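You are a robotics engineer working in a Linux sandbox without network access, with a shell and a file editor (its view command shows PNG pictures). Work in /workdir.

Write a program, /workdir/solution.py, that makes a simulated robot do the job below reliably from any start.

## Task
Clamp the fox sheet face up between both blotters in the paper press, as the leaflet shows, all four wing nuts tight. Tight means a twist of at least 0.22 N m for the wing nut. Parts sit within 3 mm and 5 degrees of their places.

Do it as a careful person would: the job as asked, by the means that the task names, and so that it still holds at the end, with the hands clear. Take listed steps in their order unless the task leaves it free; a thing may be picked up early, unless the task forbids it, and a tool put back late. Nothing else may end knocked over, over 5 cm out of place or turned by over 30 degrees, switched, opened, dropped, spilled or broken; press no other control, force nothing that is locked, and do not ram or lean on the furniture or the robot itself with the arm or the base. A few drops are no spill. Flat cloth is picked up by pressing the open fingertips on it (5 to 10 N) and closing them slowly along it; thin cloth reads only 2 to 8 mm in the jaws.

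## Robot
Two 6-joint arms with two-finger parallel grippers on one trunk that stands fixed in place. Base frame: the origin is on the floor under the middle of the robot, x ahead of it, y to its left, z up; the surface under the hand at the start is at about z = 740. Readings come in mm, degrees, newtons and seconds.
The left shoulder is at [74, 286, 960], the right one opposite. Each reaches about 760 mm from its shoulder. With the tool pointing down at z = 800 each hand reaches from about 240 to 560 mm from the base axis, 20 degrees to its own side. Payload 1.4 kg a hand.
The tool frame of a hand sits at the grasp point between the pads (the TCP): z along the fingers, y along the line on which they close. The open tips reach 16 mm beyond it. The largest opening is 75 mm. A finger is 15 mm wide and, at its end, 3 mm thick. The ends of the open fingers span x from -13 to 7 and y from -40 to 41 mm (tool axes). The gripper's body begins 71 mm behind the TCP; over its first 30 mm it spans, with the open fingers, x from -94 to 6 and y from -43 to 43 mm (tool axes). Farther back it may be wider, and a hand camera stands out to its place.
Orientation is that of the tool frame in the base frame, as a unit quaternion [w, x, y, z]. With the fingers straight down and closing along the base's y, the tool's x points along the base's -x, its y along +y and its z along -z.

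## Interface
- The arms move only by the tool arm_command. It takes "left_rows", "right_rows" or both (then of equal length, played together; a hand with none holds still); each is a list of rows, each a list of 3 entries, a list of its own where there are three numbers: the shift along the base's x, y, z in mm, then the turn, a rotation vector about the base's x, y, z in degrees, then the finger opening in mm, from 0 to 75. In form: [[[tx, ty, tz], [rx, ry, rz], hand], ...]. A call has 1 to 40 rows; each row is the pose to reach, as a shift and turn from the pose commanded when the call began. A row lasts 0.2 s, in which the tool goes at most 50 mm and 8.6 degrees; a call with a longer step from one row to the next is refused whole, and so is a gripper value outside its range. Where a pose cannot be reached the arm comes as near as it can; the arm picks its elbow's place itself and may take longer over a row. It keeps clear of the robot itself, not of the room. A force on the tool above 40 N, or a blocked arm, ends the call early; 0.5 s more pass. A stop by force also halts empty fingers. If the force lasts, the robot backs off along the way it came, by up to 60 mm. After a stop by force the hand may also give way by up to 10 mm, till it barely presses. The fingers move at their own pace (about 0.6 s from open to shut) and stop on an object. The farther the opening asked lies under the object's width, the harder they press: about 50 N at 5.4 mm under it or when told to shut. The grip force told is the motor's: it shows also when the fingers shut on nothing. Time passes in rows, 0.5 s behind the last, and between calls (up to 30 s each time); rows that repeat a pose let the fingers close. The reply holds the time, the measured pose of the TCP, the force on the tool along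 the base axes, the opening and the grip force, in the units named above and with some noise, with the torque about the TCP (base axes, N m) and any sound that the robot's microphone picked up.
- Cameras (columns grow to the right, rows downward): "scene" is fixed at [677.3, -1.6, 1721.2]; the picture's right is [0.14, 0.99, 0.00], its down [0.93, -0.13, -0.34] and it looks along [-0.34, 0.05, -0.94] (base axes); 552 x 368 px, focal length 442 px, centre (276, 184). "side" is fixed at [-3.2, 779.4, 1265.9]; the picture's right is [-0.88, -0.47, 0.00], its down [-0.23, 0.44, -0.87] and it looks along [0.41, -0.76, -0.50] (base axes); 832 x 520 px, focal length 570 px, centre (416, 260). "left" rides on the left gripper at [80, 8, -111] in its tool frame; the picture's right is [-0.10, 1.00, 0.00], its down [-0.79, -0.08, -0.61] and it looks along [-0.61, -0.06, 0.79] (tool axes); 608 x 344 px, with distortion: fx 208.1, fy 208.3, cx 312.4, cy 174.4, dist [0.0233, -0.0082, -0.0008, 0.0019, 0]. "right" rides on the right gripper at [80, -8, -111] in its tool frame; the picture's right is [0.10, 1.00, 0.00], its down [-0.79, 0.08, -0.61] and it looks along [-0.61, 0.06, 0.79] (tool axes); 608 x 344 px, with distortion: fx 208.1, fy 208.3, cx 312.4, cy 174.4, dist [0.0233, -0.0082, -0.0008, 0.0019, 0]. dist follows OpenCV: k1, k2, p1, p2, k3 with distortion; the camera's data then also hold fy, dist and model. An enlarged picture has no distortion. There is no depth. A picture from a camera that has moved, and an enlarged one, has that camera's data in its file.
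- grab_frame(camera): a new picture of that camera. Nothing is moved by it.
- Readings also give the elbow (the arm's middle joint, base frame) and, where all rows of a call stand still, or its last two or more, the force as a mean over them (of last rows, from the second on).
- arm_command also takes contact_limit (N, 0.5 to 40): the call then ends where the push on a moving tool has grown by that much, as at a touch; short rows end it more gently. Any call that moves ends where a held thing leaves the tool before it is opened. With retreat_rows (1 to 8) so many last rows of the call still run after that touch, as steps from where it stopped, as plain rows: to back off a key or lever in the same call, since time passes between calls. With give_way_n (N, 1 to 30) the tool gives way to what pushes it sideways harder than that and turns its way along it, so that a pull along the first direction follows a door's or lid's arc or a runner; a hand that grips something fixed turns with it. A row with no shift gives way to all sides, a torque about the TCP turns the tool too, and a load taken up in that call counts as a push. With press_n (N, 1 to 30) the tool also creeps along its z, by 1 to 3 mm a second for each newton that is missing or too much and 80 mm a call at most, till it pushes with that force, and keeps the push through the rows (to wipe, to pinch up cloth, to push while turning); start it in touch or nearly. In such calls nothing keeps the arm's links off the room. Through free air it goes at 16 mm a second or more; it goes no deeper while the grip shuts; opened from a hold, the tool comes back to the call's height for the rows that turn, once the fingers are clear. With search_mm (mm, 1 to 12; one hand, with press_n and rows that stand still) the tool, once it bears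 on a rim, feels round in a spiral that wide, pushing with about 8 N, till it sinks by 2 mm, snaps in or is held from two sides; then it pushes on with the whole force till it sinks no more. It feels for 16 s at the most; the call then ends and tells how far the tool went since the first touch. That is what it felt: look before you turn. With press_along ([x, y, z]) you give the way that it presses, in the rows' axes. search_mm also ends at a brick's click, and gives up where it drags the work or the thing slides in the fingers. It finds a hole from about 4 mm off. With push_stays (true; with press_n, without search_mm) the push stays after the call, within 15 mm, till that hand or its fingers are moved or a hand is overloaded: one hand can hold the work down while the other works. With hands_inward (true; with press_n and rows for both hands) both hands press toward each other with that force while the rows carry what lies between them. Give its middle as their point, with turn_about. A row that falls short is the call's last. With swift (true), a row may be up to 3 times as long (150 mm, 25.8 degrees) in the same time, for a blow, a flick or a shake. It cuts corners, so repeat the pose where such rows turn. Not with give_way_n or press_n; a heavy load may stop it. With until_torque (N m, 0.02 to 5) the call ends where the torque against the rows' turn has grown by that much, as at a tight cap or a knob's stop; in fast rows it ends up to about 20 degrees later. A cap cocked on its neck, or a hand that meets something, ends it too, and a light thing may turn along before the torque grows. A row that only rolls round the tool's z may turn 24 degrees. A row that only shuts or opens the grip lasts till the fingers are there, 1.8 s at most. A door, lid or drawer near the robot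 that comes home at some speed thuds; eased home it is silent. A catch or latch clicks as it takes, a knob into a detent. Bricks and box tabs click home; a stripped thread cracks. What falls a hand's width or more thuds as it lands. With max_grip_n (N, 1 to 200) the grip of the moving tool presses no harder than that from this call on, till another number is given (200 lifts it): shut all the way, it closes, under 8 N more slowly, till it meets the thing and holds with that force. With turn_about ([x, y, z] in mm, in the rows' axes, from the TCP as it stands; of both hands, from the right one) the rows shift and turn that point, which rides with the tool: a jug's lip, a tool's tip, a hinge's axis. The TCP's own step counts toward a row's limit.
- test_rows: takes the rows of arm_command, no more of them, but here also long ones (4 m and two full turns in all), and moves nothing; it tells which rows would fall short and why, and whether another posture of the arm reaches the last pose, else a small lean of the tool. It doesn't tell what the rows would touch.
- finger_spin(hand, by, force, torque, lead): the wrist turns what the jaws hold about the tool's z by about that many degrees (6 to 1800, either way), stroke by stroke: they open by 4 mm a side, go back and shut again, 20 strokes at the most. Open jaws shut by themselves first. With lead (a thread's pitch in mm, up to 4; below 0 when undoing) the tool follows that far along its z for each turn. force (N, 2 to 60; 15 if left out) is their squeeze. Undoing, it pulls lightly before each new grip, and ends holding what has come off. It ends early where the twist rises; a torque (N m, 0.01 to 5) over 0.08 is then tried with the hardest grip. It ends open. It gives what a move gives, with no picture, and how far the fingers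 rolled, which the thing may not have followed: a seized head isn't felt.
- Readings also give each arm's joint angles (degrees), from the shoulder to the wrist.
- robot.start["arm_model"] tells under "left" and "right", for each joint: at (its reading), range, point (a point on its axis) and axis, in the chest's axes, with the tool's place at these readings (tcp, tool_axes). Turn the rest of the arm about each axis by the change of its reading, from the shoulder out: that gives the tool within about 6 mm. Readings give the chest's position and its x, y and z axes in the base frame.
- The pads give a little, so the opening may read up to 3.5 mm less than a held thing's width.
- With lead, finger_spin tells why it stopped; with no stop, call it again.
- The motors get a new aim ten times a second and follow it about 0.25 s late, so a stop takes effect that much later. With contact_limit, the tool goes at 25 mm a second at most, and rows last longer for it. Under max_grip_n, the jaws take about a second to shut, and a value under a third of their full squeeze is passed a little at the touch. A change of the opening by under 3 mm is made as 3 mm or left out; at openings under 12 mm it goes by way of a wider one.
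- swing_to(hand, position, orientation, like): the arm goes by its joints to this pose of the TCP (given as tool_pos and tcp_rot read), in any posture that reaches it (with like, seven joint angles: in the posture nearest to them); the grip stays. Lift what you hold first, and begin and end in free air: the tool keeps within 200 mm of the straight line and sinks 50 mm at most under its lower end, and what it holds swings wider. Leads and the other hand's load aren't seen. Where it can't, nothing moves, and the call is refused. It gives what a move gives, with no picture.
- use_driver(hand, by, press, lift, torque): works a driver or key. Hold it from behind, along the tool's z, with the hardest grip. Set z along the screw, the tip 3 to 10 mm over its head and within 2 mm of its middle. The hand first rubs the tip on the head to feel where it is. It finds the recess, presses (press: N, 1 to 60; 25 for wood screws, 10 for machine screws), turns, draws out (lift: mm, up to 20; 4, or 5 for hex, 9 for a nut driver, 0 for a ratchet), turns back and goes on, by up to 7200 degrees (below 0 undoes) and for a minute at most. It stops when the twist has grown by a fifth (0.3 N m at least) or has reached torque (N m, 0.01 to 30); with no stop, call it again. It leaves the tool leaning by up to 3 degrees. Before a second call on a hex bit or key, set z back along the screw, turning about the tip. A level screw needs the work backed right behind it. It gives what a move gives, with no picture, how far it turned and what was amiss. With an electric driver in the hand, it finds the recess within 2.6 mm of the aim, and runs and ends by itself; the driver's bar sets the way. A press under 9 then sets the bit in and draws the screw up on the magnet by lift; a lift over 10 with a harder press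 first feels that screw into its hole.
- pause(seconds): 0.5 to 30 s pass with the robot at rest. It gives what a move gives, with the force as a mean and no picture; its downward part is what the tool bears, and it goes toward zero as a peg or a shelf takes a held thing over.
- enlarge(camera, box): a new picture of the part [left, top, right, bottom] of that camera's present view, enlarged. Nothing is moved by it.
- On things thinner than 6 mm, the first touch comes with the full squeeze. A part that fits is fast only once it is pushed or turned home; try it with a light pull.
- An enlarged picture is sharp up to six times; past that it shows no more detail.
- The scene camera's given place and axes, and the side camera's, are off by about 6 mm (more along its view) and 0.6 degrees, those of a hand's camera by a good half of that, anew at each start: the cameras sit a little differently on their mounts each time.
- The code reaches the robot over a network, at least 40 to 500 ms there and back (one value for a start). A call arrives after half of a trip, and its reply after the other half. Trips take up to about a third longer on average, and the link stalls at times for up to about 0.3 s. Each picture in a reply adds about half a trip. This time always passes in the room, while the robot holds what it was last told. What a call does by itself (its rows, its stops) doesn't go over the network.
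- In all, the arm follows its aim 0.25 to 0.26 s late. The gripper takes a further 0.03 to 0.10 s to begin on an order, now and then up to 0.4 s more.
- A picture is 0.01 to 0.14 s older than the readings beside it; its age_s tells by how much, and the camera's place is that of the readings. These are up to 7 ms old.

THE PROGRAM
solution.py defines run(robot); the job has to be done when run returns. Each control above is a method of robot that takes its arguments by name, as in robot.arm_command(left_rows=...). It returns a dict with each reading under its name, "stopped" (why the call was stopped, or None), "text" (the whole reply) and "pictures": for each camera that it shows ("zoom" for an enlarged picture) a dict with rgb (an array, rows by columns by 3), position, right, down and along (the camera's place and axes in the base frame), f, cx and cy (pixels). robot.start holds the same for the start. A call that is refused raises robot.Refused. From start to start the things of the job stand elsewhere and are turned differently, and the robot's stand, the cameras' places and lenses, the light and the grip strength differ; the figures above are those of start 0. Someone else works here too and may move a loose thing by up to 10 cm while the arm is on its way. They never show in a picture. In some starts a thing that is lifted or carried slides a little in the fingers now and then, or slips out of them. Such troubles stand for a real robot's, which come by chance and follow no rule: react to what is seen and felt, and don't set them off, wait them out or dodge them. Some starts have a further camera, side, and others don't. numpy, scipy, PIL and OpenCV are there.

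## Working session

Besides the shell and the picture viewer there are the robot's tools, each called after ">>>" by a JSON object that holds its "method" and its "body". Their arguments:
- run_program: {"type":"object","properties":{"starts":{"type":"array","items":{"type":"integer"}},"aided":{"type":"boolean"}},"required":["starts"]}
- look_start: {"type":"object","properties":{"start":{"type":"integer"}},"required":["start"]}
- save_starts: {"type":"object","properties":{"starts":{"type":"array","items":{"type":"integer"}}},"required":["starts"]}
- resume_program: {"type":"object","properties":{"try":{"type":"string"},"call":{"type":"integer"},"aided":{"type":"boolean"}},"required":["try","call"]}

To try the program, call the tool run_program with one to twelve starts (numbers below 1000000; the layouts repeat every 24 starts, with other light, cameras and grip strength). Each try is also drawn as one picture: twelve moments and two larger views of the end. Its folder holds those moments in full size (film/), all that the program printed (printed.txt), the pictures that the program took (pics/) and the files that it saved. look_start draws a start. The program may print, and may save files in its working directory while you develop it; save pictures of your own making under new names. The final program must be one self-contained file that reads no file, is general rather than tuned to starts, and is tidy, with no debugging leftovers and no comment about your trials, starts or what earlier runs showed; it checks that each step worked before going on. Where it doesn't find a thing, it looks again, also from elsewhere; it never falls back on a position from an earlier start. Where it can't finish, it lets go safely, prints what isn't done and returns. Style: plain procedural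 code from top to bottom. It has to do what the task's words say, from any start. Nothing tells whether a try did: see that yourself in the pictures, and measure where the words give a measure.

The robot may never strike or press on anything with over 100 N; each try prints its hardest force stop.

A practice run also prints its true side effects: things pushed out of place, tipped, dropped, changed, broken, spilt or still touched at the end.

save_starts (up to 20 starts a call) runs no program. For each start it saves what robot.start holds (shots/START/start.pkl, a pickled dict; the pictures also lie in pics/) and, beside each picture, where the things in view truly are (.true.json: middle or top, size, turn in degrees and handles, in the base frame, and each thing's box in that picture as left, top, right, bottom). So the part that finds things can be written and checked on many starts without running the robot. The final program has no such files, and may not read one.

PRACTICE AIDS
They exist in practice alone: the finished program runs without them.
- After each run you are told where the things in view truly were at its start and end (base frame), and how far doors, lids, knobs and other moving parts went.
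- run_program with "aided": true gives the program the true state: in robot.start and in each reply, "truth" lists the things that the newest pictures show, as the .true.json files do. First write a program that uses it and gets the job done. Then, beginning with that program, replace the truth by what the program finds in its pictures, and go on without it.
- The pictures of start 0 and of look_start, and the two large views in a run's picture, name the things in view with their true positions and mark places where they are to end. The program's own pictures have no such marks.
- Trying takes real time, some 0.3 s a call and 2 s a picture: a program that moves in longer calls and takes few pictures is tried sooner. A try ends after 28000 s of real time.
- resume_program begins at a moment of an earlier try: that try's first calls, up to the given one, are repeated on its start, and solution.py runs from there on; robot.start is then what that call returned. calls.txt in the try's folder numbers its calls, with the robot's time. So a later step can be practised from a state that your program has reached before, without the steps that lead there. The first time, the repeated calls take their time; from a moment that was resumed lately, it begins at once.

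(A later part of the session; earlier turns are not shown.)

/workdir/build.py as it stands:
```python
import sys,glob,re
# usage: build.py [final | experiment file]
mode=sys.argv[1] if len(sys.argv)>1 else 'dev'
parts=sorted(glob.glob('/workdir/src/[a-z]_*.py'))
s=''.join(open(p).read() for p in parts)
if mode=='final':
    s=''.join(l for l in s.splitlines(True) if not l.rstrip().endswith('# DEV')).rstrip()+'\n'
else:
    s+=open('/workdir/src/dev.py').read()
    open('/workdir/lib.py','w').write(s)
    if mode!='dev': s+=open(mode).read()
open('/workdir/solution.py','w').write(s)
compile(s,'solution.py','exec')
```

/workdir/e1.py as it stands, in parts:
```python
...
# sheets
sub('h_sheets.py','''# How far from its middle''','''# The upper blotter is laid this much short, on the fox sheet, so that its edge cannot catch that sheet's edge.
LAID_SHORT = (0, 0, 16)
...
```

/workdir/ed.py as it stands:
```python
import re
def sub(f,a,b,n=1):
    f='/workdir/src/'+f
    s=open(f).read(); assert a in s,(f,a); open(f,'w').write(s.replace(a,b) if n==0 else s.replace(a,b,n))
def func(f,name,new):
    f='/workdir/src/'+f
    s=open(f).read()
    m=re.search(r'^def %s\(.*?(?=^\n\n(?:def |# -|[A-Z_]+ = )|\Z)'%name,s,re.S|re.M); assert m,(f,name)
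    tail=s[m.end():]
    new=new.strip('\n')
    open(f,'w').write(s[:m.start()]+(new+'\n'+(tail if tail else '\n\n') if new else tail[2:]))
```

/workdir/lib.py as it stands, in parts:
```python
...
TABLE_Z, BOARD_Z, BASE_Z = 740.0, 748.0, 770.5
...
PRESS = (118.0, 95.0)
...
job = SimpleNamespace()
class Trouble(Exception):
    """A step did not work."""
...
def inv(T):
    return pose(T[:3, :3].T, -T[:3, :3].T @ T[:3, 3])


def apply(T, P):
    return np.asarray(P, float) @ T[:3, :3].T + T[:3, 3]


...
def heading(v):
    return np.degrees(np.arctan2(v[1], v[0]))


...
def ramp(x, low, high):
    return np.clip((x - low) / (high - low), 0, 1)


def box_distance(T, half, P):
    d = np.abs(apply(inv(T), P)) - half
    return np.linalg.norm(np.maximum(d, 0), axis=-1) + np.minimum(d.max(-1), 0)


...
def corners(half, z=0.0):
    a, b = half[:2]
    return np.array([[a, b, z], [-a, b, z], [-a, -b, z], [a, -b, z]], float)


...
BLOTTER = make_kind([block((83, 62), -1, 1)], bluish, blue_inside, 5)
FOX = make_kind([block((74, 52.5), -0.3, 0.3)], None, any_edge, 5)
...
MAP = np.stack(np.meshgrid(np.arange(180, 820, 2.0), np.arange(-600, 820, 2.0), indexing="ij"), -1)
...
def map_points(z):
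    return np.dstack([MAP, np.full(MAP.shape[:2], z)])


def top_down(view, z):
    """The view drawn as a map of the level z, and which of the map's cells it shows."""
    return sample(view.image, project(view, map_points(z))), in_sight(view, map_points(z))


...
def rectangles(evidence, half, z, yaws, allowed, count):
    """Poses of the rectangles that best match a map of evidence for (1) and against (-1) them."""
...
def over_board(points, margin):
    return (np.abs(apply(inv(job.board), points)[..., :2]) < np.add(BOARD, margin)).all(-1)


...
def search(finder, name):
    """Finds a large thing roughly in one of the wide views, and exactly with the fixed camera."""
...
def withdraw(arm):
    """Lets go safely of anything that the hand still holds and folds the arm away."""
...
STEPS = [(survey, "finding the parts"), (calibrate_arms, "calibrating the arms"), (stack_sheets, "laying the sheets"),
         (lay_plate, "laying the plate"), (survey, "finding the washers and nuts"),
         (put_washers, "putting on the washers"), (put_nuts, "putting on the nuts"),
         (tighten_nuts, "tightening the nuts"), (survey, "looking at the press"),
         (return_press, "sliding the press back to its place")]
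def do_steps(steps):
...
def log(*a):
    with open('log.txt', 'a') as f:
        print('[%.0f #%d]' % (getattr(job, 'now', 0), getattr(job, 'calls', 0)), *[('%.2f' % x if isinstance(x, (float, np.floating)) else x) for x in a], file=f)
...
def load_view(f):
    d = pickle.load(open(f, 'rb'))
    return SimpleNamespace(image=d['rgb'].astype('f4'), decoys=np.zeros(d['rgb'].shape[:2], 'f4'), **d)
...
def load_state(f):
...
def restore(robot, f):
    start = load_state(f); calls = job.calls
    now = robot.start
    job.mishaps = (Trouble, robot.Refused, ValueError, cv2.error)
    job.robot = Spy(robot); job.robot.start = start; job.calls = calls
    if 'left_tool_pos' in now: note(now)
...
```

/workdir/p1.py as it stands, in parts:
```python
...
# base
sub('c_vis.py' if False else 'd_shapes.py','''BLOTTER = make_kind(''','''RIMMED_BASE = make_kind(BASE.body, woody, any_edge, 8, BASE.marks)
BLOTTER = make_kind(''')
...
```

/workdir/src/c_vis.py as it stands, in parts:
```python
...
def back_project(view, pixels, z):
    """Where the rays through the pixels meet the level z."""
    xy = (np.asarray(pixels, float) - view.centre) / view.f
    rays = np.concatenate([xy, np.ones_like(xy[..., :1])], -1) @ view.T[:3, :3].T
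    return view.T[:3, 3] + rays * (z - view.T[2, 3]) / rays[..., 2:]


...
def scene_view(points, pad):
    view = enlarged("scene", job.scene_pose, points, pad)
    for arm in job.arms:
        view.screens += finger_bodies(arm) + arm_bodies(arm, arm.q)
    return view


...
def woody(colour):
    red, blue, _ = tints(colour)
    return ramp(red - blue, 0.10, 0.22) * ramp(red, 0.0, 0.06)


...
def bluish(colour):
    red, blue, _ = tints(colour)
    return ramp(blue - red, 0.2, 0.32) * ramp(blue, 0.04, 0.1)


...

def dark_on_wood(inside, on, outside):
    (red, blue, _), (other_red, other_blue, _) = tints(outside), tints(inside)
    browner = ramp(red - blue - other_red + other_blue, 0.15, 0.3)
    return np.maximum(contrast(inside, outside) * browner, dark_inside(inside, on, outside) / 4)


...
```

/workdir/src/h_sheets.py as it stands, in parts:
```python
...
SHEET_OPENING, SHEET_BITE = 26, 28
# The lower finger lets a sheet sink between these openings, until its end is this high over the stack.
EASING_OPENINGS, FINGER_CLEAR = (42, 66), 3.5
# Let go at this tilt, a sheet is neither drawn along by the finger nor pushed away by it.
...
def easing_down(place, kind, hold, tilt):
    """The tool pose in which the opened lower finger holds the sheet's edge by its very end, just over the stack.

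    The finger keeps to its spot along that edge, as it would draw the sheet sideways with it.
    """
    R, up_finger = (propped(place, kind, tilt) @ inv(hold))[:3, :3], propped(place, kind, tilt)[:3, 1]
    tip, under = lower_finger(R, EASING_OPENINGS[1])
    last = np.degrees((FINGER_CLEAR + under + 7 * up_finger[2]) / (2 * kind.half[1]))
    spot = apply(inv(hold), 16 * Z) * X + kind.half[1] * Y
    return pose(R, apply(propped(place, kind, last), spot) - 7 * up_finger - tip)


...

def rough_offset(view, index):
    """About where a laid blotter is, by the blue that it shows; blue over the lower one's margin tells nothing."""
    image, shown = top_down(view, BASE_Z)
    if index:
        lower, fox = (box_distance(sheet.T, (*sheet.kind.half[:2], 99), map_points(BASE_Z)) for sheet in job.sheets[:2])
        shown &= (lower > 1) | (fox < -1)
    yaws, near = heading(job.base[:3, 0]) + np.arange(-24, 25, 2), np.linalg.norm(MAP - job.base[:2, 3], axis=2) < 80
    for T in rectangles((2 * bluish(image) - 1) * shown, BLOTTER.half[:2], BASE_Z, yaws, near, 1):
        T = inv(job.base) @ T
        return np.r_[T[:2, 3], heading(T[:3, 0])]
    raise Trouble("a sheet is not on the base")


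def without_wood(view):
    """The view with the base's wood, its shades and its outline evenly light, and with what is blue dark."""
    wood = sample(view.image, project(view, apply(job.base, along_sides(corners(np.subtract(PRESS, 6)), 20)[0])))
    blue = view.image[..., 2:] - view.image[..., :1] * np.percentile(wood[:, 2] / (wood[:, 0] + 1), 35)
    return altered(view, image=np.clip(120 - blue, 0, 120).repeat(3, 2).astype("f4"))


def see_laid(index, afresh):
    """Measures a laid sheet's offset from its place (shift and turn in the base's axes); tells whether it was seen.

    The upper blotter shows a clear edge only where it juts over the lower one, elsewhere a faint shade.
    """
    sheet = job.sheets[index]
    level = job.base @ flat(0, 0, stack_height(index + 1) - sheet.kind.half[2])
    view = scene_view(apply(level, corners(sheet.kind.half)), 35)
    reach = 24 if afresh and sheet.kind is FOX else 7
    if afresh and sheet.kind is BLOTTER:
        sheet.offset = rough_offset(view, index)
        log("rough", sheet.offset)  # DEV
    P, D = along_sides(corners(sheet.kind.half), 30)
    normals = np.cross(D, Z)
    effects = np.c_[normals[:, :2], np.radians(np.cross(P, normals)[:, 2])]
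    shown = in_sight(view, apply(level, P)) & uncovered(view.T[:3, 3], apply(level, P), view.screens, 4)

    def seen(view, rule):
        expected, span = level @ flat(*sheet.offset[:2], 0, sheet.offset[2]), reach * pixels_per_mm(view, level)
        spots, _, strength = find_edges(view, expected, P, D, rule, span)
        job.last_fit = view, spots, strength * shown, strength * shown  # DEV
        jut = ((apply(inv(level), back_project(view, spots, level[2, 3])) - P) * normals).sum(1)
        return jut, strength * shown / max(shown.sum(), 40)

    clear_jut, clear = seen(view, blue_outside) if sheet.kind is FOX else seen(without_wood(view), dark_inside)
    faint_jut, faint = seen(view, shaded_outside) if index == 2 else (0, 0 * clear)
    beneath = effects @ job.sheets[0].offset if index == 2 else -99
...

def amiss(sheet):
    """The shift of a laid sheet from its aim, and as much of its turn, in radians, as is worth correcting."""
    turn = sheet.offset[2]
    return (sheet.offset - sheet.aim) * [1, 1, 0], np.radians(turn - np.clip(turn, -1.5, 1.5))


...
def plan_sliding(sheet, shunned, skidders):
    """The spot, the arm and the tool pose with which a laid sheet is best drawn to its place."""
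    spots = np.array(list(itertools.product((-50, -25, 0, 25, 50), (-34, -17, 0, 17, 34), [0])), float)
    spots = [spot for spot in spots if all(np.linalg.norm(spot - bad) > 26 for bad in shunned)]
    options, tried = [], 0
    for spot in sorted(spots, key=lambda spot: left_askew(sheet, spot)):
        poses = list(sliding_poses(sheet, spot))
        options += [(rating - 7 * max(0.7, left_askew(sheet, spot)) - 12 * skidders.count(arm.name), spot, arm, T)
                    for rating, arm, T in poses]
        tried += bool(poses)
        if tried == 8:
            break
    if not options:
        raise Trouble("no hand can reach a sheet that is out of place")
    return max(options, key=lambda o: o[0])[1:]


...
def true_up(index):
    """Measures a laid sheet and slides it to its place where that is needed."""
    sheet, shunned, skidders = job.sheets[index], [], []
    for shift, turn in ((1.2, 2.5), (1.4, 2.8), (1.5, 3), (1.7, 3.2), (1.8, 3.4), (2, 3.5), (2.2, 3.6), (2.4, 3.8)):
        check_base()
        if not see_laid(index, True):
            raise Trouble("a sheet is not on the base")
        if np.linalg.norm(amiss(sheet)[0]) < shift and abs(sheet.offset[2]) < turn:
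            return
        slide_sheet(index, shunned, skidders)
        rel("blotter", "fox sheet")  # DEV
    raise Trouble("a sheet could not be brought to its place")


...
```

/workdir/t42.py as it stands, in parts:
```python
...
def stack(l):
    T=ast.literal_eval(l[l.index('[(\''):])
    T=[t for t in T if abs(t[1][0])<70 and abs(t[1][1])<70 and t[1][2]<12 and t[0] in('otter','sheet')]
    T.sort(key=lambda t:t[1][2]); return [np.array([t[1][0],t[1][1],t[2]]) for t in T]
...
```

```bash
cd /workdir && python3 - <<'E'
from ed import *
f='h_sheets.py'
sub(f,'''# The lower finger lets a sheet sink between these openings, until its end is this high over the stack.
EASING_OPENINGS, FINGER_CLEAR = (42, 66), 3.5''','''# The lower finger lets a sheet sink between these openings, until its end is this high over the stack: lower, it may
# drag the blotter beneath, and the light fox sheet shifts nothing as it falls.
EASING_OPENINGS, BLOTTER_FALL, FOX_FALL = (42, 66), 4.5, 6.5''')
sub(f,'''    last = np.degrees((FINGER_CLEAR + under + 7 * up_finger[2]) / (2 * kind.half[1]))''',
'''    last = np.degrees(((FOX_FALL if kind is FOX else BLOTTER_FALL) + under + 7 * up_finger[2]) / (2 * kind.half[1]))''')
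func(f,'rough_offset','''
def rough_offset(view, index, reach, turn):
    """About where a laid sheet is, by the blue or white that it shows; blue over the lower blotter tells nothing."""
    kind, distance = job.sheets[index].kind, np.linalg.norm(MAP - job.base[:2, 3], axis=2)
    image, shown = top_down(view, BASE_Z)
    likeness = bluish(image)
    if kind is FOX:
        shown &= over_board(map_points(BASE_Z), -5) & (distance < 200)
        likeness = ramp(image.min(2) / (np.percentile(image.min(2)[shown], 97) + 1), 0.72, 0.85)
    elif index:
        lower, fox = (box_distance(sheet.T, (*sheet.kind.half[:2], 99), map_points(BASE_Z)) for sheet in job.sheets[:2])
        shown &= (lower > 1) | (fox < -1)
    yaws = heading(job.base[:3, 0]) + np.arange(-turn, turn + 1, 2)
    for T in rectangles((2 * likeness - 1) * shown, kind.half[:2], BASE_Z, yaws, distance < reach, 1):
        T = inv(job.base) @ T
        return np.r_[T[:2, 3], heading(T[:3, 0])]
    raise Trouble("a sheet is not on the base")
''')
sub(f,'''    view = scene_view(apply(level, corners(sheet.kind.half)), 35)
    reach = 24''','''    view = scene_view([apply(level, corners(sheet.kind.half) + share * sheet.offset) for share in (0, X + Y)], 35)
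    reach = 24''')
sub(f,"sheet.offset = rough_offset(view, index)\n","sheet.offset = rough_offset(view, index, 120, 24 + 36 * (abs(sheet.offset[2]) > 15))\n")
sub(f,'''        jut = ((apply(inv(level), back_project(view, spots, level[2, 3])) - P) * normals).sum(1)
        return jut, strength * shown / max(shown.sum(), 40)

    clear_jut, clear = seen(view, blue_outside) if sheet.kind is FOX else seen(without_wood(view), dark_inside)
''','''        beyond = ((apply(inv(expected), back_project(view, spots, level[2, 3])) - P) * normals).sum(1)
        return effects @ sheet.offset + beyond, strength * shown / max(shown.sum(), 40)

    fox_rule = blue_outside if np.hypot(*sheet.offset[:2]) < 9 else white_inside
    clear_jut, clear = seen(view, fox_rule) if sheet.kind is FOX else seen(without_wood(view), dark_inside)
''')
sub(f,'''def amiss(sheet):''','''def see_fallen(index):
    """Looks all over the base for a sheet that is not near its place; tells whether it was seen."""
    job.sheets[index].offset = rough_offset(scene_view(apply(job.base, corners(PRESS)), 90), index, 120, 60)
    log("fallen", job.sheets[index].offset)  # DEV
    return see_laid(index, False)


def amiss(sheet):''')
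sub(f,"        if not see_laid(index, True):\n","        if not (see_laid(index, True) or see_fallen(index)):\n")
sub(f,'''    spots = [spot for spot in spots if all(np.linalg.norm(spot - bad) > 26 for bad in shunned)]
''','''    spots = spots[box_distance(job.base, (*PRESS, 99), apply(sheet.T, spots)) < -12]
    spots = [spot for spot in spots if all(np.linalg.norm(spot - bad) > 26 for bad in shunned)]
''')
sub('c_vis.py','''def dark_on_wood(''','''def white_inside(inside, on, outside):
    return np.maximum(inside.min(-1) - outside.min(-1), 0) / (inside.min(-1) + outside.min(-1) + 20)


def dark_on_wood(''')
sub(f,"def rough_offset(view, index, reach, turn):","def rough_offset(view, index, turn):")
sub(f,"distance < reach, 1)","distance < 120, 1)")
sub(f,"rough_offset(view, index, 120, 24","rough_offset(view, index, 24")
sub(f,"index, 120, 60)","index, 60)")
E
grep -n "def box_distance" -A6 src/*.py | cut -d- -f3-; grep -n "def enlarged" -A20 src/c_vis.py | cut -d- -f2-; cat off.py; python3 build.py
```

```text
src/a_geom.py:119:def box_distance(T, half, P):
    d = np.abs(apply(inv(T), P)) - half
    return np.linalg.norm(np.maximum(d, 0), axis=-1) + np.minimum(d.max(-1), 0)


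def box_points(half, step):
    axes = [np.linspace(-h, h, int(2 * h / step) + 2) if h > 1.5 else [0.0] for h in half]
42:def enlarged(camera, T, points, pad):
    """An enlarged picture, from a camera at pose T, that holds the points and pad mm round them."""
    whole = make_view(job.robot.start["pictures"][camera], T)
    size = np.array(whole.image.shape[1::-1], float)
    points = np.reshape(points, (-1, 3))
    pixels = project(whole, points)
    border = pad * whole.f / max(60, apply(inv(T), points)[:, 2].mean())
    low, high = np.clip(pixels.min(0) - border, 0, size), np.clip(pixels.max(0) + border, 0, size)
    half = size / 2 * np.clip(((high - low) / size).max(), 1 / 6, 0.97)
    middle = np.clip((low + high) / 2, half, size - half)
    box = [int(round(v)) for v in np.r_[middle - half, middle + half]]
    return make_view(job.robot.enlarge(camera=camera, box=box)["pictures"]["zoom"], T)


def finger_bodies(arm):
    rim = np.array([[7, 0, 17], [-6, 0, 17], [7, 4, 17], [-6, 4, 17], [7, 17, -30], [7, 0, -30],
                    [-48, 0, -30], [-48, 8, -30]]) + arm.gap / 2 * Y
    return [apply(tool_pose(arm), rim * [1, side, 1]) for side in (1, -1)]


def arm_bodies(arm, q):
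# offline job state from the saved truth
from lib import *
import json,glob,lib
class FR:
    Refused=Exception
def things(s):
    d={}
    for f in glob.glob(f'shots/{s}/pics/*.true.json'):
        t=json.load(open(f));th=t if isinstance(t,list) else t.get('things',t)
        for x in th: d[(x['name'],tuple(x['centre']))]=x
    return list(d.values())
def setup(s):
    job.truth=None;job.surveyed=True;job.home=None;job.setbacks=0;job.chance=np.random.default_rng(0)
    r=FR();r.start=pickle.load(open(f'shots/{s}/start.pkl','rb'));job.robot=r
    job.arms=[make_arm('left'),make_arm('right')];note(r.start)
    for a in job.arms: a.q=np.array([85*a.side,-5,5,-20,0,0.]);a.command=forward(a,a.q)
    job.scene_pose=camera_pose(r.start['pictures']['scene'])
    th=things(s);g=lambda n:[x for x in th if x['name']==n]
    h=dict(centre=np.add(g('fox sheet')[0]['centre'],[0,-49,0]),yaw=-90);job.board=flat(h['centre'][0]-45,h['centre'][1]+260,748,0)
    b=g('press base')[0];job.base=flat(*b['centre'][:2],BASE_Z,b['yaw']+90)
    job.base=job.base@flat(0,0,0,0 if b['size'][0]<b['size'][1] else 90)
    p=g('press plate')[0];job.plate=new_part(PLATE,flat(*p['centre'][:2],748,p['yaw']+(90 if p['size'][0]<p['size'][1] else 0)))
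    job.rack=flat(*h['centre'][:2],748,h['yaw']+90)
    job.sheets=[new_part(k,slot_pose(job.rack,i),'racked') for i,(k,_,_) in enumerate(SLOTS)]
    job.washers=[]
    for w in g('spacer washer'):
        c=np.array(w['centre']);T=flat(*c)
        if w.get('tilt',0)>10:
            l=apply(inv(job.board),c);ax=int(np.argmax(np.abs(l[:2])-BOARD));dn=job.board[:3,ax]*np.sign(l[ax])
            T=pose(rot(np.cross(Z,dn),w['tilt']),c)
        job.washers.append(new_part(WASHER,T))
    job.nuts=[]
    for n in g('wing nut'):
        c=n['centre']
        job.nuts.append(new_part(NUT,flat(c[0],c[1],748+8,n['yaw'])@pose(rot(X,-90),-10*Y) if n.get('tilt',0)>45 else flat(c[0],c[1],748,n['yaw'])))
lib.log=lambda *a:print(*[('%.1f'%x if isinstance(x,(float,np.floating)) else x) for x in a])
def after_sheets():
    for i,sh in enumerate(job.sheets): sh.T=next(sheet_places(i));sh.state='laid'
```

```bash
cd /workdir && cat > t92.py <<'E'
from off import *
import re
lib.show=lambda *a,**k:res.append(a[4]); lib.log=lambda *a:None
np.set_printoptions(precision=1,suppress=True,floatmode='fixed',sign=' ')
worst=[0,0,0];n=0
for d in sorted(glob.glob('runs/08[459]_*')):
    t=open(d+'/log.txt').read()
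    for i in range(3):
        m=re.search(r'(\d+_laid) %d \[([^\]]*)\] (\S+)'%i,t)
        if not m or not os.path.exists(f'{d}/state_laid{i}.pkl'): continue
        load_state(f'{d}/state_laid{i}.pkl'); v=load_view(f'{d}/dbg/{m[1]}.pkl'); lib.scene_view=lambda *a:v
        res=[];old=np.array(m[2].split(),float)
        see_laid(i,True); a=job.sheets[i].offset-old
        see_fallen(i); b=job.sheets[i].offset-old; n+=1
        if abs(a).max()>0.35 or abs(b).max()>0.35 or min(res)<float(m[3])-0.08: print(d,i,old,m[3],a,b,np.round(res,2))
print(n)
E
python3 t92.py
cat > exp52.py <<'E'
def run(robot):
    restore(robot, '/workdir/runs/089_start163/state_trouble169.pkl'); job.troubled = True
    do_steps(STEPS[2:3])
    for arm in job.arms: withdraw(arm)
E
python3 build.py exp52.py
```

```text
82
```

>>> {"method": "resume_program", "body": {"try": "089_start163", "call": 169, "aided": true}}

```text
start 163: the program ran to its end; ended at 4016 s after 2527 calls; force stops 0; side effects: none; picture: runs/090_start163/film.png
truly, at the start (base frame, mm): press base middle [458.0, 50.0, 776.0], turned -90.0 degrees; blotter middle [483.0, -208.0, 815.0], turned 90.0 degrees; fox sheet middle [483.0, -161.0, 805.0], turned -90.0 degrees; blotter middle [483.0, -258.0, 815.0], turned 90.0 degrees; press plate middle [519.0, 295.0, 767.0], turned 2.0 degrees; spacer washer middle [386.0, 428.0, 752.0], turned 63.0 degrees; spacer washer middle [303.0, 426.0, 752.0], turned 31.0 degrees; spacer washer middle [341.0, 184.0, 752.0], turned -142.0 degrees; spacer washer middle [275.0, 193.0, 750.0], turned 136.0 degrees; wing nut middle [326.0, -110.0, 758.0], turned 160.0 degrees; wing nut middle [326.0, -172.0, 758.0], turned 175.0 degrees; wing nut middle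 [326.0, -234.0, 758.0], turned -170.0 degrees; wing nut middle [312.0, -315.0, 756.0], turned -179.0 degrees; sheet holder middle [483.0, -210.0, 762.0], turned -90.0 degrees; press drawing board middle [438.0, 50.0, 744.0], turned -90.0 degrees
truly, at the end (base frame, mm): press base middle [458.0, 48.0, 776.0], turned -90.0 degrees; blotter middle [466.0, 16.0, 771.0], turned -92.0 degrees; fox sheet middle [475.0, -68.0, 765.0], turned -95.0 degrees; blotter middle [484.0, -259.0, 815.0], turned -67.0 degrees; press plate middle [519.0, 294.0, 767.0], turned 2.0 degrees; spacer washer middle [386.0, 427.0, 752.0], turned 63.0 degrees; spacer washer middle [303.0, 425.0, 752.0], turned 31.0 degrees; spacer washer middle [341.0, 183.0, 752.0], turned -142.0 degrees; spacer washer middle [269.0, 192.0, 748.0], turned 146.0 degrees; wing nut middle [326.0, -111.0, 758.0], turned 160.0 degrees; wing nut middle [326.0, -173.0, 758.0], turned 175.0 degrees; wing nut middle [326.0, -235.0, 758.0], turned -170.0 degrees; wing nut middle [315.0, -316.0, 756.0], turned -179.0 degrees; folded shirt middle [403.0, -695.0, 771.0], turned -89.0 degrees; folded shirt middle [413.0, -691.0, 750.0], turned -91.0 degrees
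Not done: laying the sheets (a sheet could not be brought to its place).
```

```bash
cd /workdir; d=runs/090_start163; grep "TRUE\|fallen\|slide with\|slid \|TROUBLE" $d/log.txt | sed -e "s/\.0\b//g; s/('otter', \[[0-9-]*, [0-9-]*, 39\], [0-9-]*, [0-9]*),* *//g" | cut -c1-130 | head -36; grep -m1 -A26 "slide with" $d/log.txt | cut -c1-170
```

```text
[217 #199] fallen [-8.25 86.79  4.  ]
[217 #200] slide with right [  0. -34.] 6.37 [ 0.45  0.46 -0.77] [ 40.39  45.8   10.49 -99.13   5.26 -90.83] [-8.1  86.94  4.51]
[262 #229] slid [-7.3  43.69  1.81] 9.15 2.94
[275 #235] TRUE [458, 50] -90.00 [('otter', [0, -1, -5], 0, 0), ('sheet', [-7, 44, -4], 2, 0), ('plate', [61, 245, -9], -88, 0)]
[275 #237] slide with right [0. 0.] 0.38 [ 0.39  0.4  -0.83] [  40.59   45.21    8.31  -90.38    4.37 -104.11] [-7.   43.69  1.9 ]
[317 #270] slid [-3.9  12.04  0.31] 22.10 8.00
[332 #276] TRUE [458, 50] -90.00 [('otter', [0, -1, -5], 0, 0), ('sheet', [-3, 2, -4], 1, 0), ('plate', [61, 245, -9], -88, 0)]
[332 #278] slide with right [ 25. -34.] 1.04 [ 0.5   0.4  -0.77] [  32.06   40.54   18.94 -102.24    6.01  -77.94] [-11.2   12.04 
[354 #291] slid [-11.2   12.04   0.04] 9.73 2.94
[367 #297] TRUE [458, 50] -90.00 [('otter', [0, -1, -5], 0, 0), ('sheet', [0, -4, -4], 0, 0), ('plate', [61, 245, -9], -88, 0)]
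[367 #299] slide with right [ 25. -34.] 1.04 [ 0.5   0.4  -0.77] [  32.06   40.54   18.94 -102.24    6.01  -77.94] [-11.2   12.04 
[391 #314] slid [-11.2   12.04   0.04] 12.35 4.12
[404 #320] TRUE [458, 50] -90.00 [('otter', [0, -1, -5], 0, 0), ('sheet', [3, -12, -4], 0, 0), ('plate', [61, 245, -9], -88, 0)]
[404 #322] slide with right [ 25. -34.] 1.04 [ 0.5   0.4  -0.77] [  32.06   40.54   18.94 -102.24    6.01  -77.94] [-11.2   12.04 
[428 #337] slid [-11.2   12.04   0.04] 11.46 4.12
[441 #343] TRUE [458, 50] -90.00 [('otter', [0, -1, -5], 0, 0), ('sheet', [5, -18, -4], 0, 0), ('plate', [61, 245, -9], -88, 0)]
[441 #345] slide with right [ 25. -34.] 1.04 [ 0.5   0.4  -0.77] [  32.06   40.54   18.94 -102.24    6.01  -77.94] [-11.2   12.04 
[465 #360] slid [-11.2   12.04   0.04] 10.10 4.12
[478 #366] TRUE [458, 50] -90.00 [('otter', [0, -1, -5], 0, 0), ('sheet', [7, -24, -4], 0, 0), ('plate', [61, 245, -9], -88, 0)]
[478 #368] slide with right [ 25. -34.] 1.04 [ 0.5   0.4  -0.77] [  32.06   40.54   18.94 -102.24    6.01  -77.94] [-11.2   12.04 
[501 #383] slid [-11.2   12.04   0.04] 11.92 4.12
[514 #389] TRUE [458, 50] -90.00 [('otter', [0, -1, -5], 0, 0), ('sheet', [10, -32, -4], -1, 0), ('plate', [61, 245, -9], -88, 0)]
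[514 #391] slide with right [ 25. -34.] 1.04 [ 0.5   0.4  -0.77] [  32.06   40.54   18.94 -102.24    6.01  -77.94] [-11.2   12.04 
[536 #406] slid [-11.2   12.04   0.04] 11.62 4.12
[550 #412] TRUE [458, 50] -90.00 [('otter', [0, -1, -5], 0, 0), ('sheet', [13, -39, -4], -1, 0), ('plate', [61, 245, -9], -88, 0)]
[550 #412] TROUBLE stack_sheets Trouble('a sheet could not be brought to its place') 
[556 #437] slide with right [ 25. -34.] 0.88 [ 0.5   0.4  -0.77] [  32.06   40.54   18.93 -102.24    6.01  -77.94] [-11.2   12.49 
[587 #452] slid [-11.2   12.34   0.13] 10.21 4.12
[600 #458] TRUE [458, 50] -90.00 [('otter', [0, -1, -5], 0, 0), ('sheet', [15, -45, -4], -1, 0), ('plate', [61, 245, -9], -88, 0)]
[600 #460] slide with right [ 25. -34.] 0.93 [ 0.5   0.4  -0.77] [  32.05   40.53   18.96 -102.25    6.01  -77.94] [-11.2   12.34 
[625 #475] slid [-11.2   12.34   0.13] 11.57 4.12
[638 #481] TRUE [458, 50] -90.00 [('otter', [0, -1, -5], 0, 0), ('sheet', [17, -53, -4], -2, 0), ('plate', [61, 245, -9], -88, 0)]
[638 #483] slide with right [ 25. -34.] 0.93 [ 0.5   0.4  -0.77] [  32.05   40.53   18.96 -102.25    6.01  -77.94] [-11.2   12.34 
[662 #498] slid [-11.2   12.34   0.04] 10.21 4.12
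[676 #504] TRUE [458, 50] -90.00 [('otter', [0, -1, -5], 0, 0), ('sheet', [19, -59, -4], -2, 0), ('plate', [61, 245, -9], -88, 0)]
[676 #506] slide with right [ 25. -34.] 0.93 [ 0.5   0.4  -0.77] [  32.05   40.53   18.96 -102.25    6.01  -77.94] [-11.2   12.34 
[217 #200] slide with right [  0. -34.] 6.37 [ 0.45  0.46 -0.77] [ 40.39  45.8   10.49 -99.13   5.26 -90.83] [-8.1  86.94  4.51]
[233 #201] regain right False [-0.29  2.2  -2.08  0.47  0.09 -0.06]
[244 #206] touched [ 0.26 -0.9   0.48 -0.09 -0.28  0.04] [-0.04 -0.18  0.3  -0.18 -0.15  0.23]
[244 #207] 018_laid 1 [-8.25 86.49  4.24] 0.99 50
[246 #209] 019_laid 1 [-10.1   83.49   3.97] 0.98 53
[246 #209]   drag [-56.98 -64.54] want [-0.59  1.63 -1.29] got [ 0.01 -0.57 -0.09  1.8  -0.6 ] e [-0.14  2.76 -1.28] slip [-0.08 -0.86] 1.50
[247 #211] 020_laid 1 [-10.1   80.49   3.55] 0.97 54
[247 #211]   drag [-53.22 -64.04] want [-0.55  1.53 -1.31] got [-0.04 -0.34 -0.14  1.38 -0.71] e [-0.35  3.05 -1.6 ] slip [-0.38 -0.04] 1.50
[249 #213] 021_laid 1 [-9.4  76.34  3.28] 0.95 57
[249 #213]   drag [-50.56 -62.4 ] want [-0.53  1.47 -1.31] got [ 0.07 -0.49 -0.05  1.53 -1.2 ] e [-0.3   2.82 -1.46] slip [-0.65 -0.2 ] 1.50
[250 #215] 022_laid 1 [-10.1   71.89   2.95] 0.96 62
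[250 #215]   drag [-47.67 -59.35] want [-0.5  1.4 -1.3] got [ 0.02 -0.63  0.05  1.77 -1.2 ] e [-0.16  2.49 -1.51] slip [-0.72 -0.9 ] 1.50
[252 #217] 023_laid 1 [-9.4  67.74  2.86] 0.96 63
[252 #217]   drag [-43.48 -57.14] want [-0.46  1.31 -1.31] got [ 0.07 -0.41 -0.03  1.33 -1.48] e [-0.26  2.8  -1.27] slip [-0.75 -1.08] 2.10
[254 #219] 024_laid 1 [-9.55 64.19  2.68] 0.96 66
[254 #219]   drag [-40.82 -53.89] want [-0.43  1.25 -1.3 ] got [-0.16 -0.45  0.04  1.33 -0.91] e [ 0.02  3.23 -1.82] slip [-0.98 -0.29] 2.10
[256 #221] 025_laid 1 [-9.25 59.49  2.35] 0.96 67
[256 #221]   drag [-37.83 -51.76] want [-0.4   1.18 -1.31] got [ 0.03 -0.51  0.15  1.17 -1.29] e [ 0.12  3.29 -1.65] slip [-0.45 -0.45] 2.10
[257 #223] 026_laid 1 [-9.25 54.94  2.17] 0.97 69
[257 #223]   drag [-34.36 -48.5 ] want [-0.38  1.12 -1.31] got [-0.03 -0.4  -0.01  1.39 -1.21] e [ 0.09  2.99 -1.71] slip [-0.64 -0.44] 2.10
[259 #225] 027_laid 1 [-8.55 51.09  2.08] 0.97 70
[259 #225]   drag [-30.88 -45.45] want [-0.35  1.06 -1.31] got [-0.03 -0.32 -0.07  1.06 -1.21] e [ 0.05  3.22 -1.74] slip [-0.44 -0.55] 2.10
[260 #227] 028_laid 1 [-8.   47.24  1.99] 0.97 71
[260 #227]   drag [-28.47 -42.37] want [-0.33  1.02 -1.31] got [ 0.07 -0.25 -0.11  1.15 -1.17] e [-0.02  3.06 -1.8 ] slip [-0.72 -0.51] 2.10
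[262 #229] 029_laid 1 [-7.3  43.69  1.81] 0.97 71
[262 #229]   drag [-25.98 -39.36] want [-0.31  0.98 -1.31] got [-0.02 -0.28 -0.06  1.06 -1.21] e [-0.02  3.08 -1.81] slip [-0.98 -0.81] 2.94
[262 #229] slid [-7.3  43.69  1.81] 9.15 2.94
```

```bash
cd /workdir && python3 - <<'E'
from ed import *
f='h_sheets.py'
func('c_vis.py','white_inside','''
def white_inside(inside, on, outside):
    paler = np.maximum(inside.min(-1) - outside.min(-1), 0) / (inside.min(-1) + outside.min(-1) + 20)
    return paler * (1 - bluish(inside)) * (1 - woody(inside))
''')
sub(f,'''    reach = 24 if afresh and sheet.kind is FOX else 7
    if afresh and sheet.kind is BLOTTER:
        sheet.offset = rough_offset(view, index, 24 + 36 * (abs(sheet.offset[2]) > 15))
''','''    reach = 24 if afresh else 7
    if afresh and (sheet.kind is BLOTTER or far_off(sheet)):
        sheet.offset, reach = rough_offset(view, index, 24 + 36 * (abs(sheet.offset[2]) > 15)), 7
''')
sub(f,"    fox_rule = blue_outside if np.hypot(*sheet.offset[:2]) < 9 else white_inside\n","    fox_rule = white_inside if far_off(sheet) else blue_outside\n")
sub(f,'''def see_laid(index, afresh):''','''def far_off(sheet):
    return np.hypot(*sheet.offset[:2]) > 22


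def see_laid(index, afresh):''')
E
python3 build.py; cat > t93.py <<'E'
from off import *
import re
lib.show=lambda *a,**k:res.append(a[4]); lib.log=lambda *a:None
np.set_printoptions(precision=1,suppress=True,floatmode='fixed',sign=' ')
d='runs/090_start163'; load_state('runs/089_start163/state_trouble198.pkl'); true=None;res=[];k=0;lost=0
for l in open(d+'/log.txt'):
    m=re.search(r"\('sheet', \[([^\]]*)\], (\S+),",l)
    if m: true=m[1],m[2]
    m=re.search(r'(\d+_laid) 1 ',l)
    if not m: continue
    v=load_view(f'{d}/dbg/{m[1]}.pkl'); lib.scene_view=lambda *a:v
    if true or not res:
        was=job.sheets[1].offset.copy(); ok=see_laid(1,True) or ('fallen',see_fallen(1))
        print(m[1],true,'tracked',was,'lost',lost,'fresh',job.sheets[1].offset,ok,round(res[-1],2)); true=None;k+=1;lost=0
        if k>14: break
    else: lost+=not see_laid(1,False)
E
timeout 400 python3 t93.py; timeout 150 python3 t92.py
```

```text
016_laid None tracked [ 0.0  0.0  0.0] lost 0 fresh [-7.9 86.5  4.5] ('fallen', np.True_) 0.6
031_laid ('-7.0, 44.0, -4.0', '2.0') tracked [-7.3 43.7  1.8] lost 0 fresh [-7.2 43.8  1.8] True 0.9
047_laid ('-3.0, 2.0, -4.0', '1.0') tracked [-3.8  1.1  0.8] lost 0 fresh [-2.8  1.9  0.7] True 0.99
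053_laid ('0.0, -4.0, -4.0', '0.0') tracked [-0.1 -4.3  0.6] lost 0 fresh [ 0.1 -4.1  0.6] True 0.99
060_laid ('3.0, -12.0, -4.0', '0.0') tracked [  2.6 -12.1   0.2] lost 0 fresh [  2.9 -12.0   0.3] True 0.73
067_laid ('5.0, -18.0, -4.0', '0.0') tracked [  4.6 -18.9   0.0] lost 0 fresh [  4.9 -18.7   0.0] True 0.7
074_laid ('7.0, -24.0, -4.0', '0.0') tracked [ 10.1 -24.5  -0.2] lost 0 fresh [  7.5 -24.4  -0.2] True 0.77
081_laid ('10.0, -32.0, -4.0', '-1.0') tracked [ 10.1 -32.5  -0.6] lost 0 fresh [ 10.3 -32.3  -0.6] True 0.98
100_laid ('13.0, -39.0, -4.0', '-1.0') tracked [ 13.3 -39.6  -1.0] lost 0 fresh [ 13.7 -39.6  -1.0] True 0.95
107_laid ('15.0, -45.0, -4.0', '-1.0') tracked [ 14.9 -45.6  -1.3] lost 0 fresh [ 15.2 -45.3  -1.3] True 0.89
114_laid ('17.0, -53.0, -4.0', '-2.0') tracked [ 16.9 -53.2  -1.6] lost 0 fresh [ 17.2 -53.0  -1.6] True 0.82
121_laid ('19.0, -59.0, -4.0', '-2.0') tracked [ 18.6 -59.0  -1.9] lost 0 fresh [ 19.0 -59.3  -2.0] True 0.77
128_laid ('21.0, -65.0, -4.0', '-2.0') tracked [ 20.9 -65.0  -2.2] lost 0 fresh [ 20.9 -65.9  -2.4] True 0.63
135_laid ('20.0, -70.0, -4.0', '-3.0') tracked [ 20.7 -69.8  -2.5] lost 0 fresh [ 20.6 -70.6  -2.7] True 0.62
142_laid ('20.0, -73.0, -4.0', '-3.0') tracked [ 20.5 -73.8  -2.7] lost 0 fresh [ 20.4 -74.4  -3.0] True 0.62
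82
```

```bash
cd /workdir && cat > exp52.py <<'E'
class Enough(Exception): pass
_slide = slide_sheet
def slide_sheet(*a):
    if job.calls > 430: raise Enough()
    _slide(*a)
def run(robot):
    restore(robot, '/workdir/runs/089_start163/state_trouble169.pkl'); job.troubled = True
    try: do_steps(STEPS[2:3])
    except Enough: print('capped')
    for arm in job.arms: withdraw(arm)
E
python3 build.py exp52.py
```

```text
(no output)
```

>>> {"method": "resume_program", "body": {"try": "089_start163", "call": 169}}

```text
start 163: the program ran to its end; ended at 400 s after 165 calls; force stops 0; side effects: none; picture: runs/091_start163/film.png
truly, at the start (base frame, mm): press base middle [458.0, 50.0, 776.0], turned -90.0 degrees; blotter middle [483.0, -208.0, 815.0], turned 90.0 degrees; fox sheet middle [483.0, -161.0, 805.0], turned -90.0 degrees; blotter middle [483.0, -258.0, 815.0], turned 90.0 degrees; press plate middle [519.0, 295.0, 767.0], turned 2.0 degrees; spacer washer middle [386.0, 428.0, 752.0], turned 63.0 degrees; spacer washer middle [303.0, 426.0, 752.0], turned 31.0 degrees; spacer washer middle [341.0, 184.0, 752.0], turned -142.0 degrees; spacer washer middle [275.0, 193.0, 750.0], turned 136.0 degrees; wing nut middle [326.0, -110.0, 758.0], turned 160.0 degrees; wing nut middle [326.0, -172.0, 758.0], turned 175.0 degrees; wing nut middle [326.0, -234.0, 758.0], turned -170.0 degrees; wing nut middle [312.0, -315.0, 756.0], turned -179.0 degrees; sheet holder middle [483.0, -210.0, 762.0], turned -90.0 degrees; press drawing board middle [438.0, 50.0, 744.0], turned -90.0 degrees
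truly, at the end (base frame, mm): press base middle [458.0, 50.0, 776.0], turned -90.0 degrees; blotter middle [458.0, 49.0, 771.0], turned -90.0 degrees; fox sheet middle [457.0, 52.0, 772.0], turned -89.0 degrees; blotter middle [456.0, 51.0, 774.0], turned -90.0 degrees; press plate middle [519.0, 295.0, 767.0], turned 2.0 degrees; spacer washer middle [386.0, 428.0, 752.0], turned 63.0 degrees; spacer washer middle [303.0, 426.0, 752.0], turned 31.0 degrees; spacer washer middle [341.0, 184.0, 752.0], turned -142.0 degrees; spacer washer middle [274.0, 193.0, 750.0], turned 138.0 degrees; wing nut middle [326.0, -110.0, 758.0], turned 160.0 degrees; wing nut middle [326.0, -172.0, 758.0], turned 175.0 degrees; wing nut middle [326.0, -234.0, 758.0], turned -170.0 degrees; wing nut middle [314.0, -315.0, 756.0], turned -179.0 degrees; folded shirt middle [403.0, -695.0, 771.0], turned -89.0 degrees; folded shirt middle [413.0, -691.0, 750.0], turned -91.0 degrees
```

```bash
cd /workdir && rm -rf src_bak_092 && cp -r src src_bak_092 && python3 build.py final && python3 lint.py 1 && cp solution.py final_092.py; grep -nE "DEV|log\(|open\(|pickle|truth|snapshot" solution.py | grep -v "np.log" | head; head -24 solution.py; rm -rf runs/090_start163/pics
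```

```text
unused top: ['run']
dups []
undefined: []
attrs never read set()
3095 lines; >120: 0
"""Loads the paper press: blotter, fox sheet, blotter, plate, washers, wing nuts.

Lengths are in mm and angles in degrees. A pose is a 4 x 4 matrix. The fixed camera finds
the parts; each arm is calibrated against the outline on the press base, and its hand
camera guides every grasp and every insertion.
"""
import itertools
import re
from types import SimpleNamespace

import cv2
import numpy as np
from scipy.optimize import least_squares
from scipy.spatial.transform import Rotation

X, Y, Z = np.eye(3)
FLIP = np.diag([-1.0, 1.0, -1.0])

# Heights; the board's top is taken as the datum and the arms are calibrated to it.
TABLE_Z, BOARD_Z, BASE_Z = 740.0, 748.0, 770.5

# Half sizes and other dimensions of the parts.
BOARD, TRUNK = (160.0, 395.0), (177.0, 422.0, 850.0)
PRESS = (118.0, 95.0)
```

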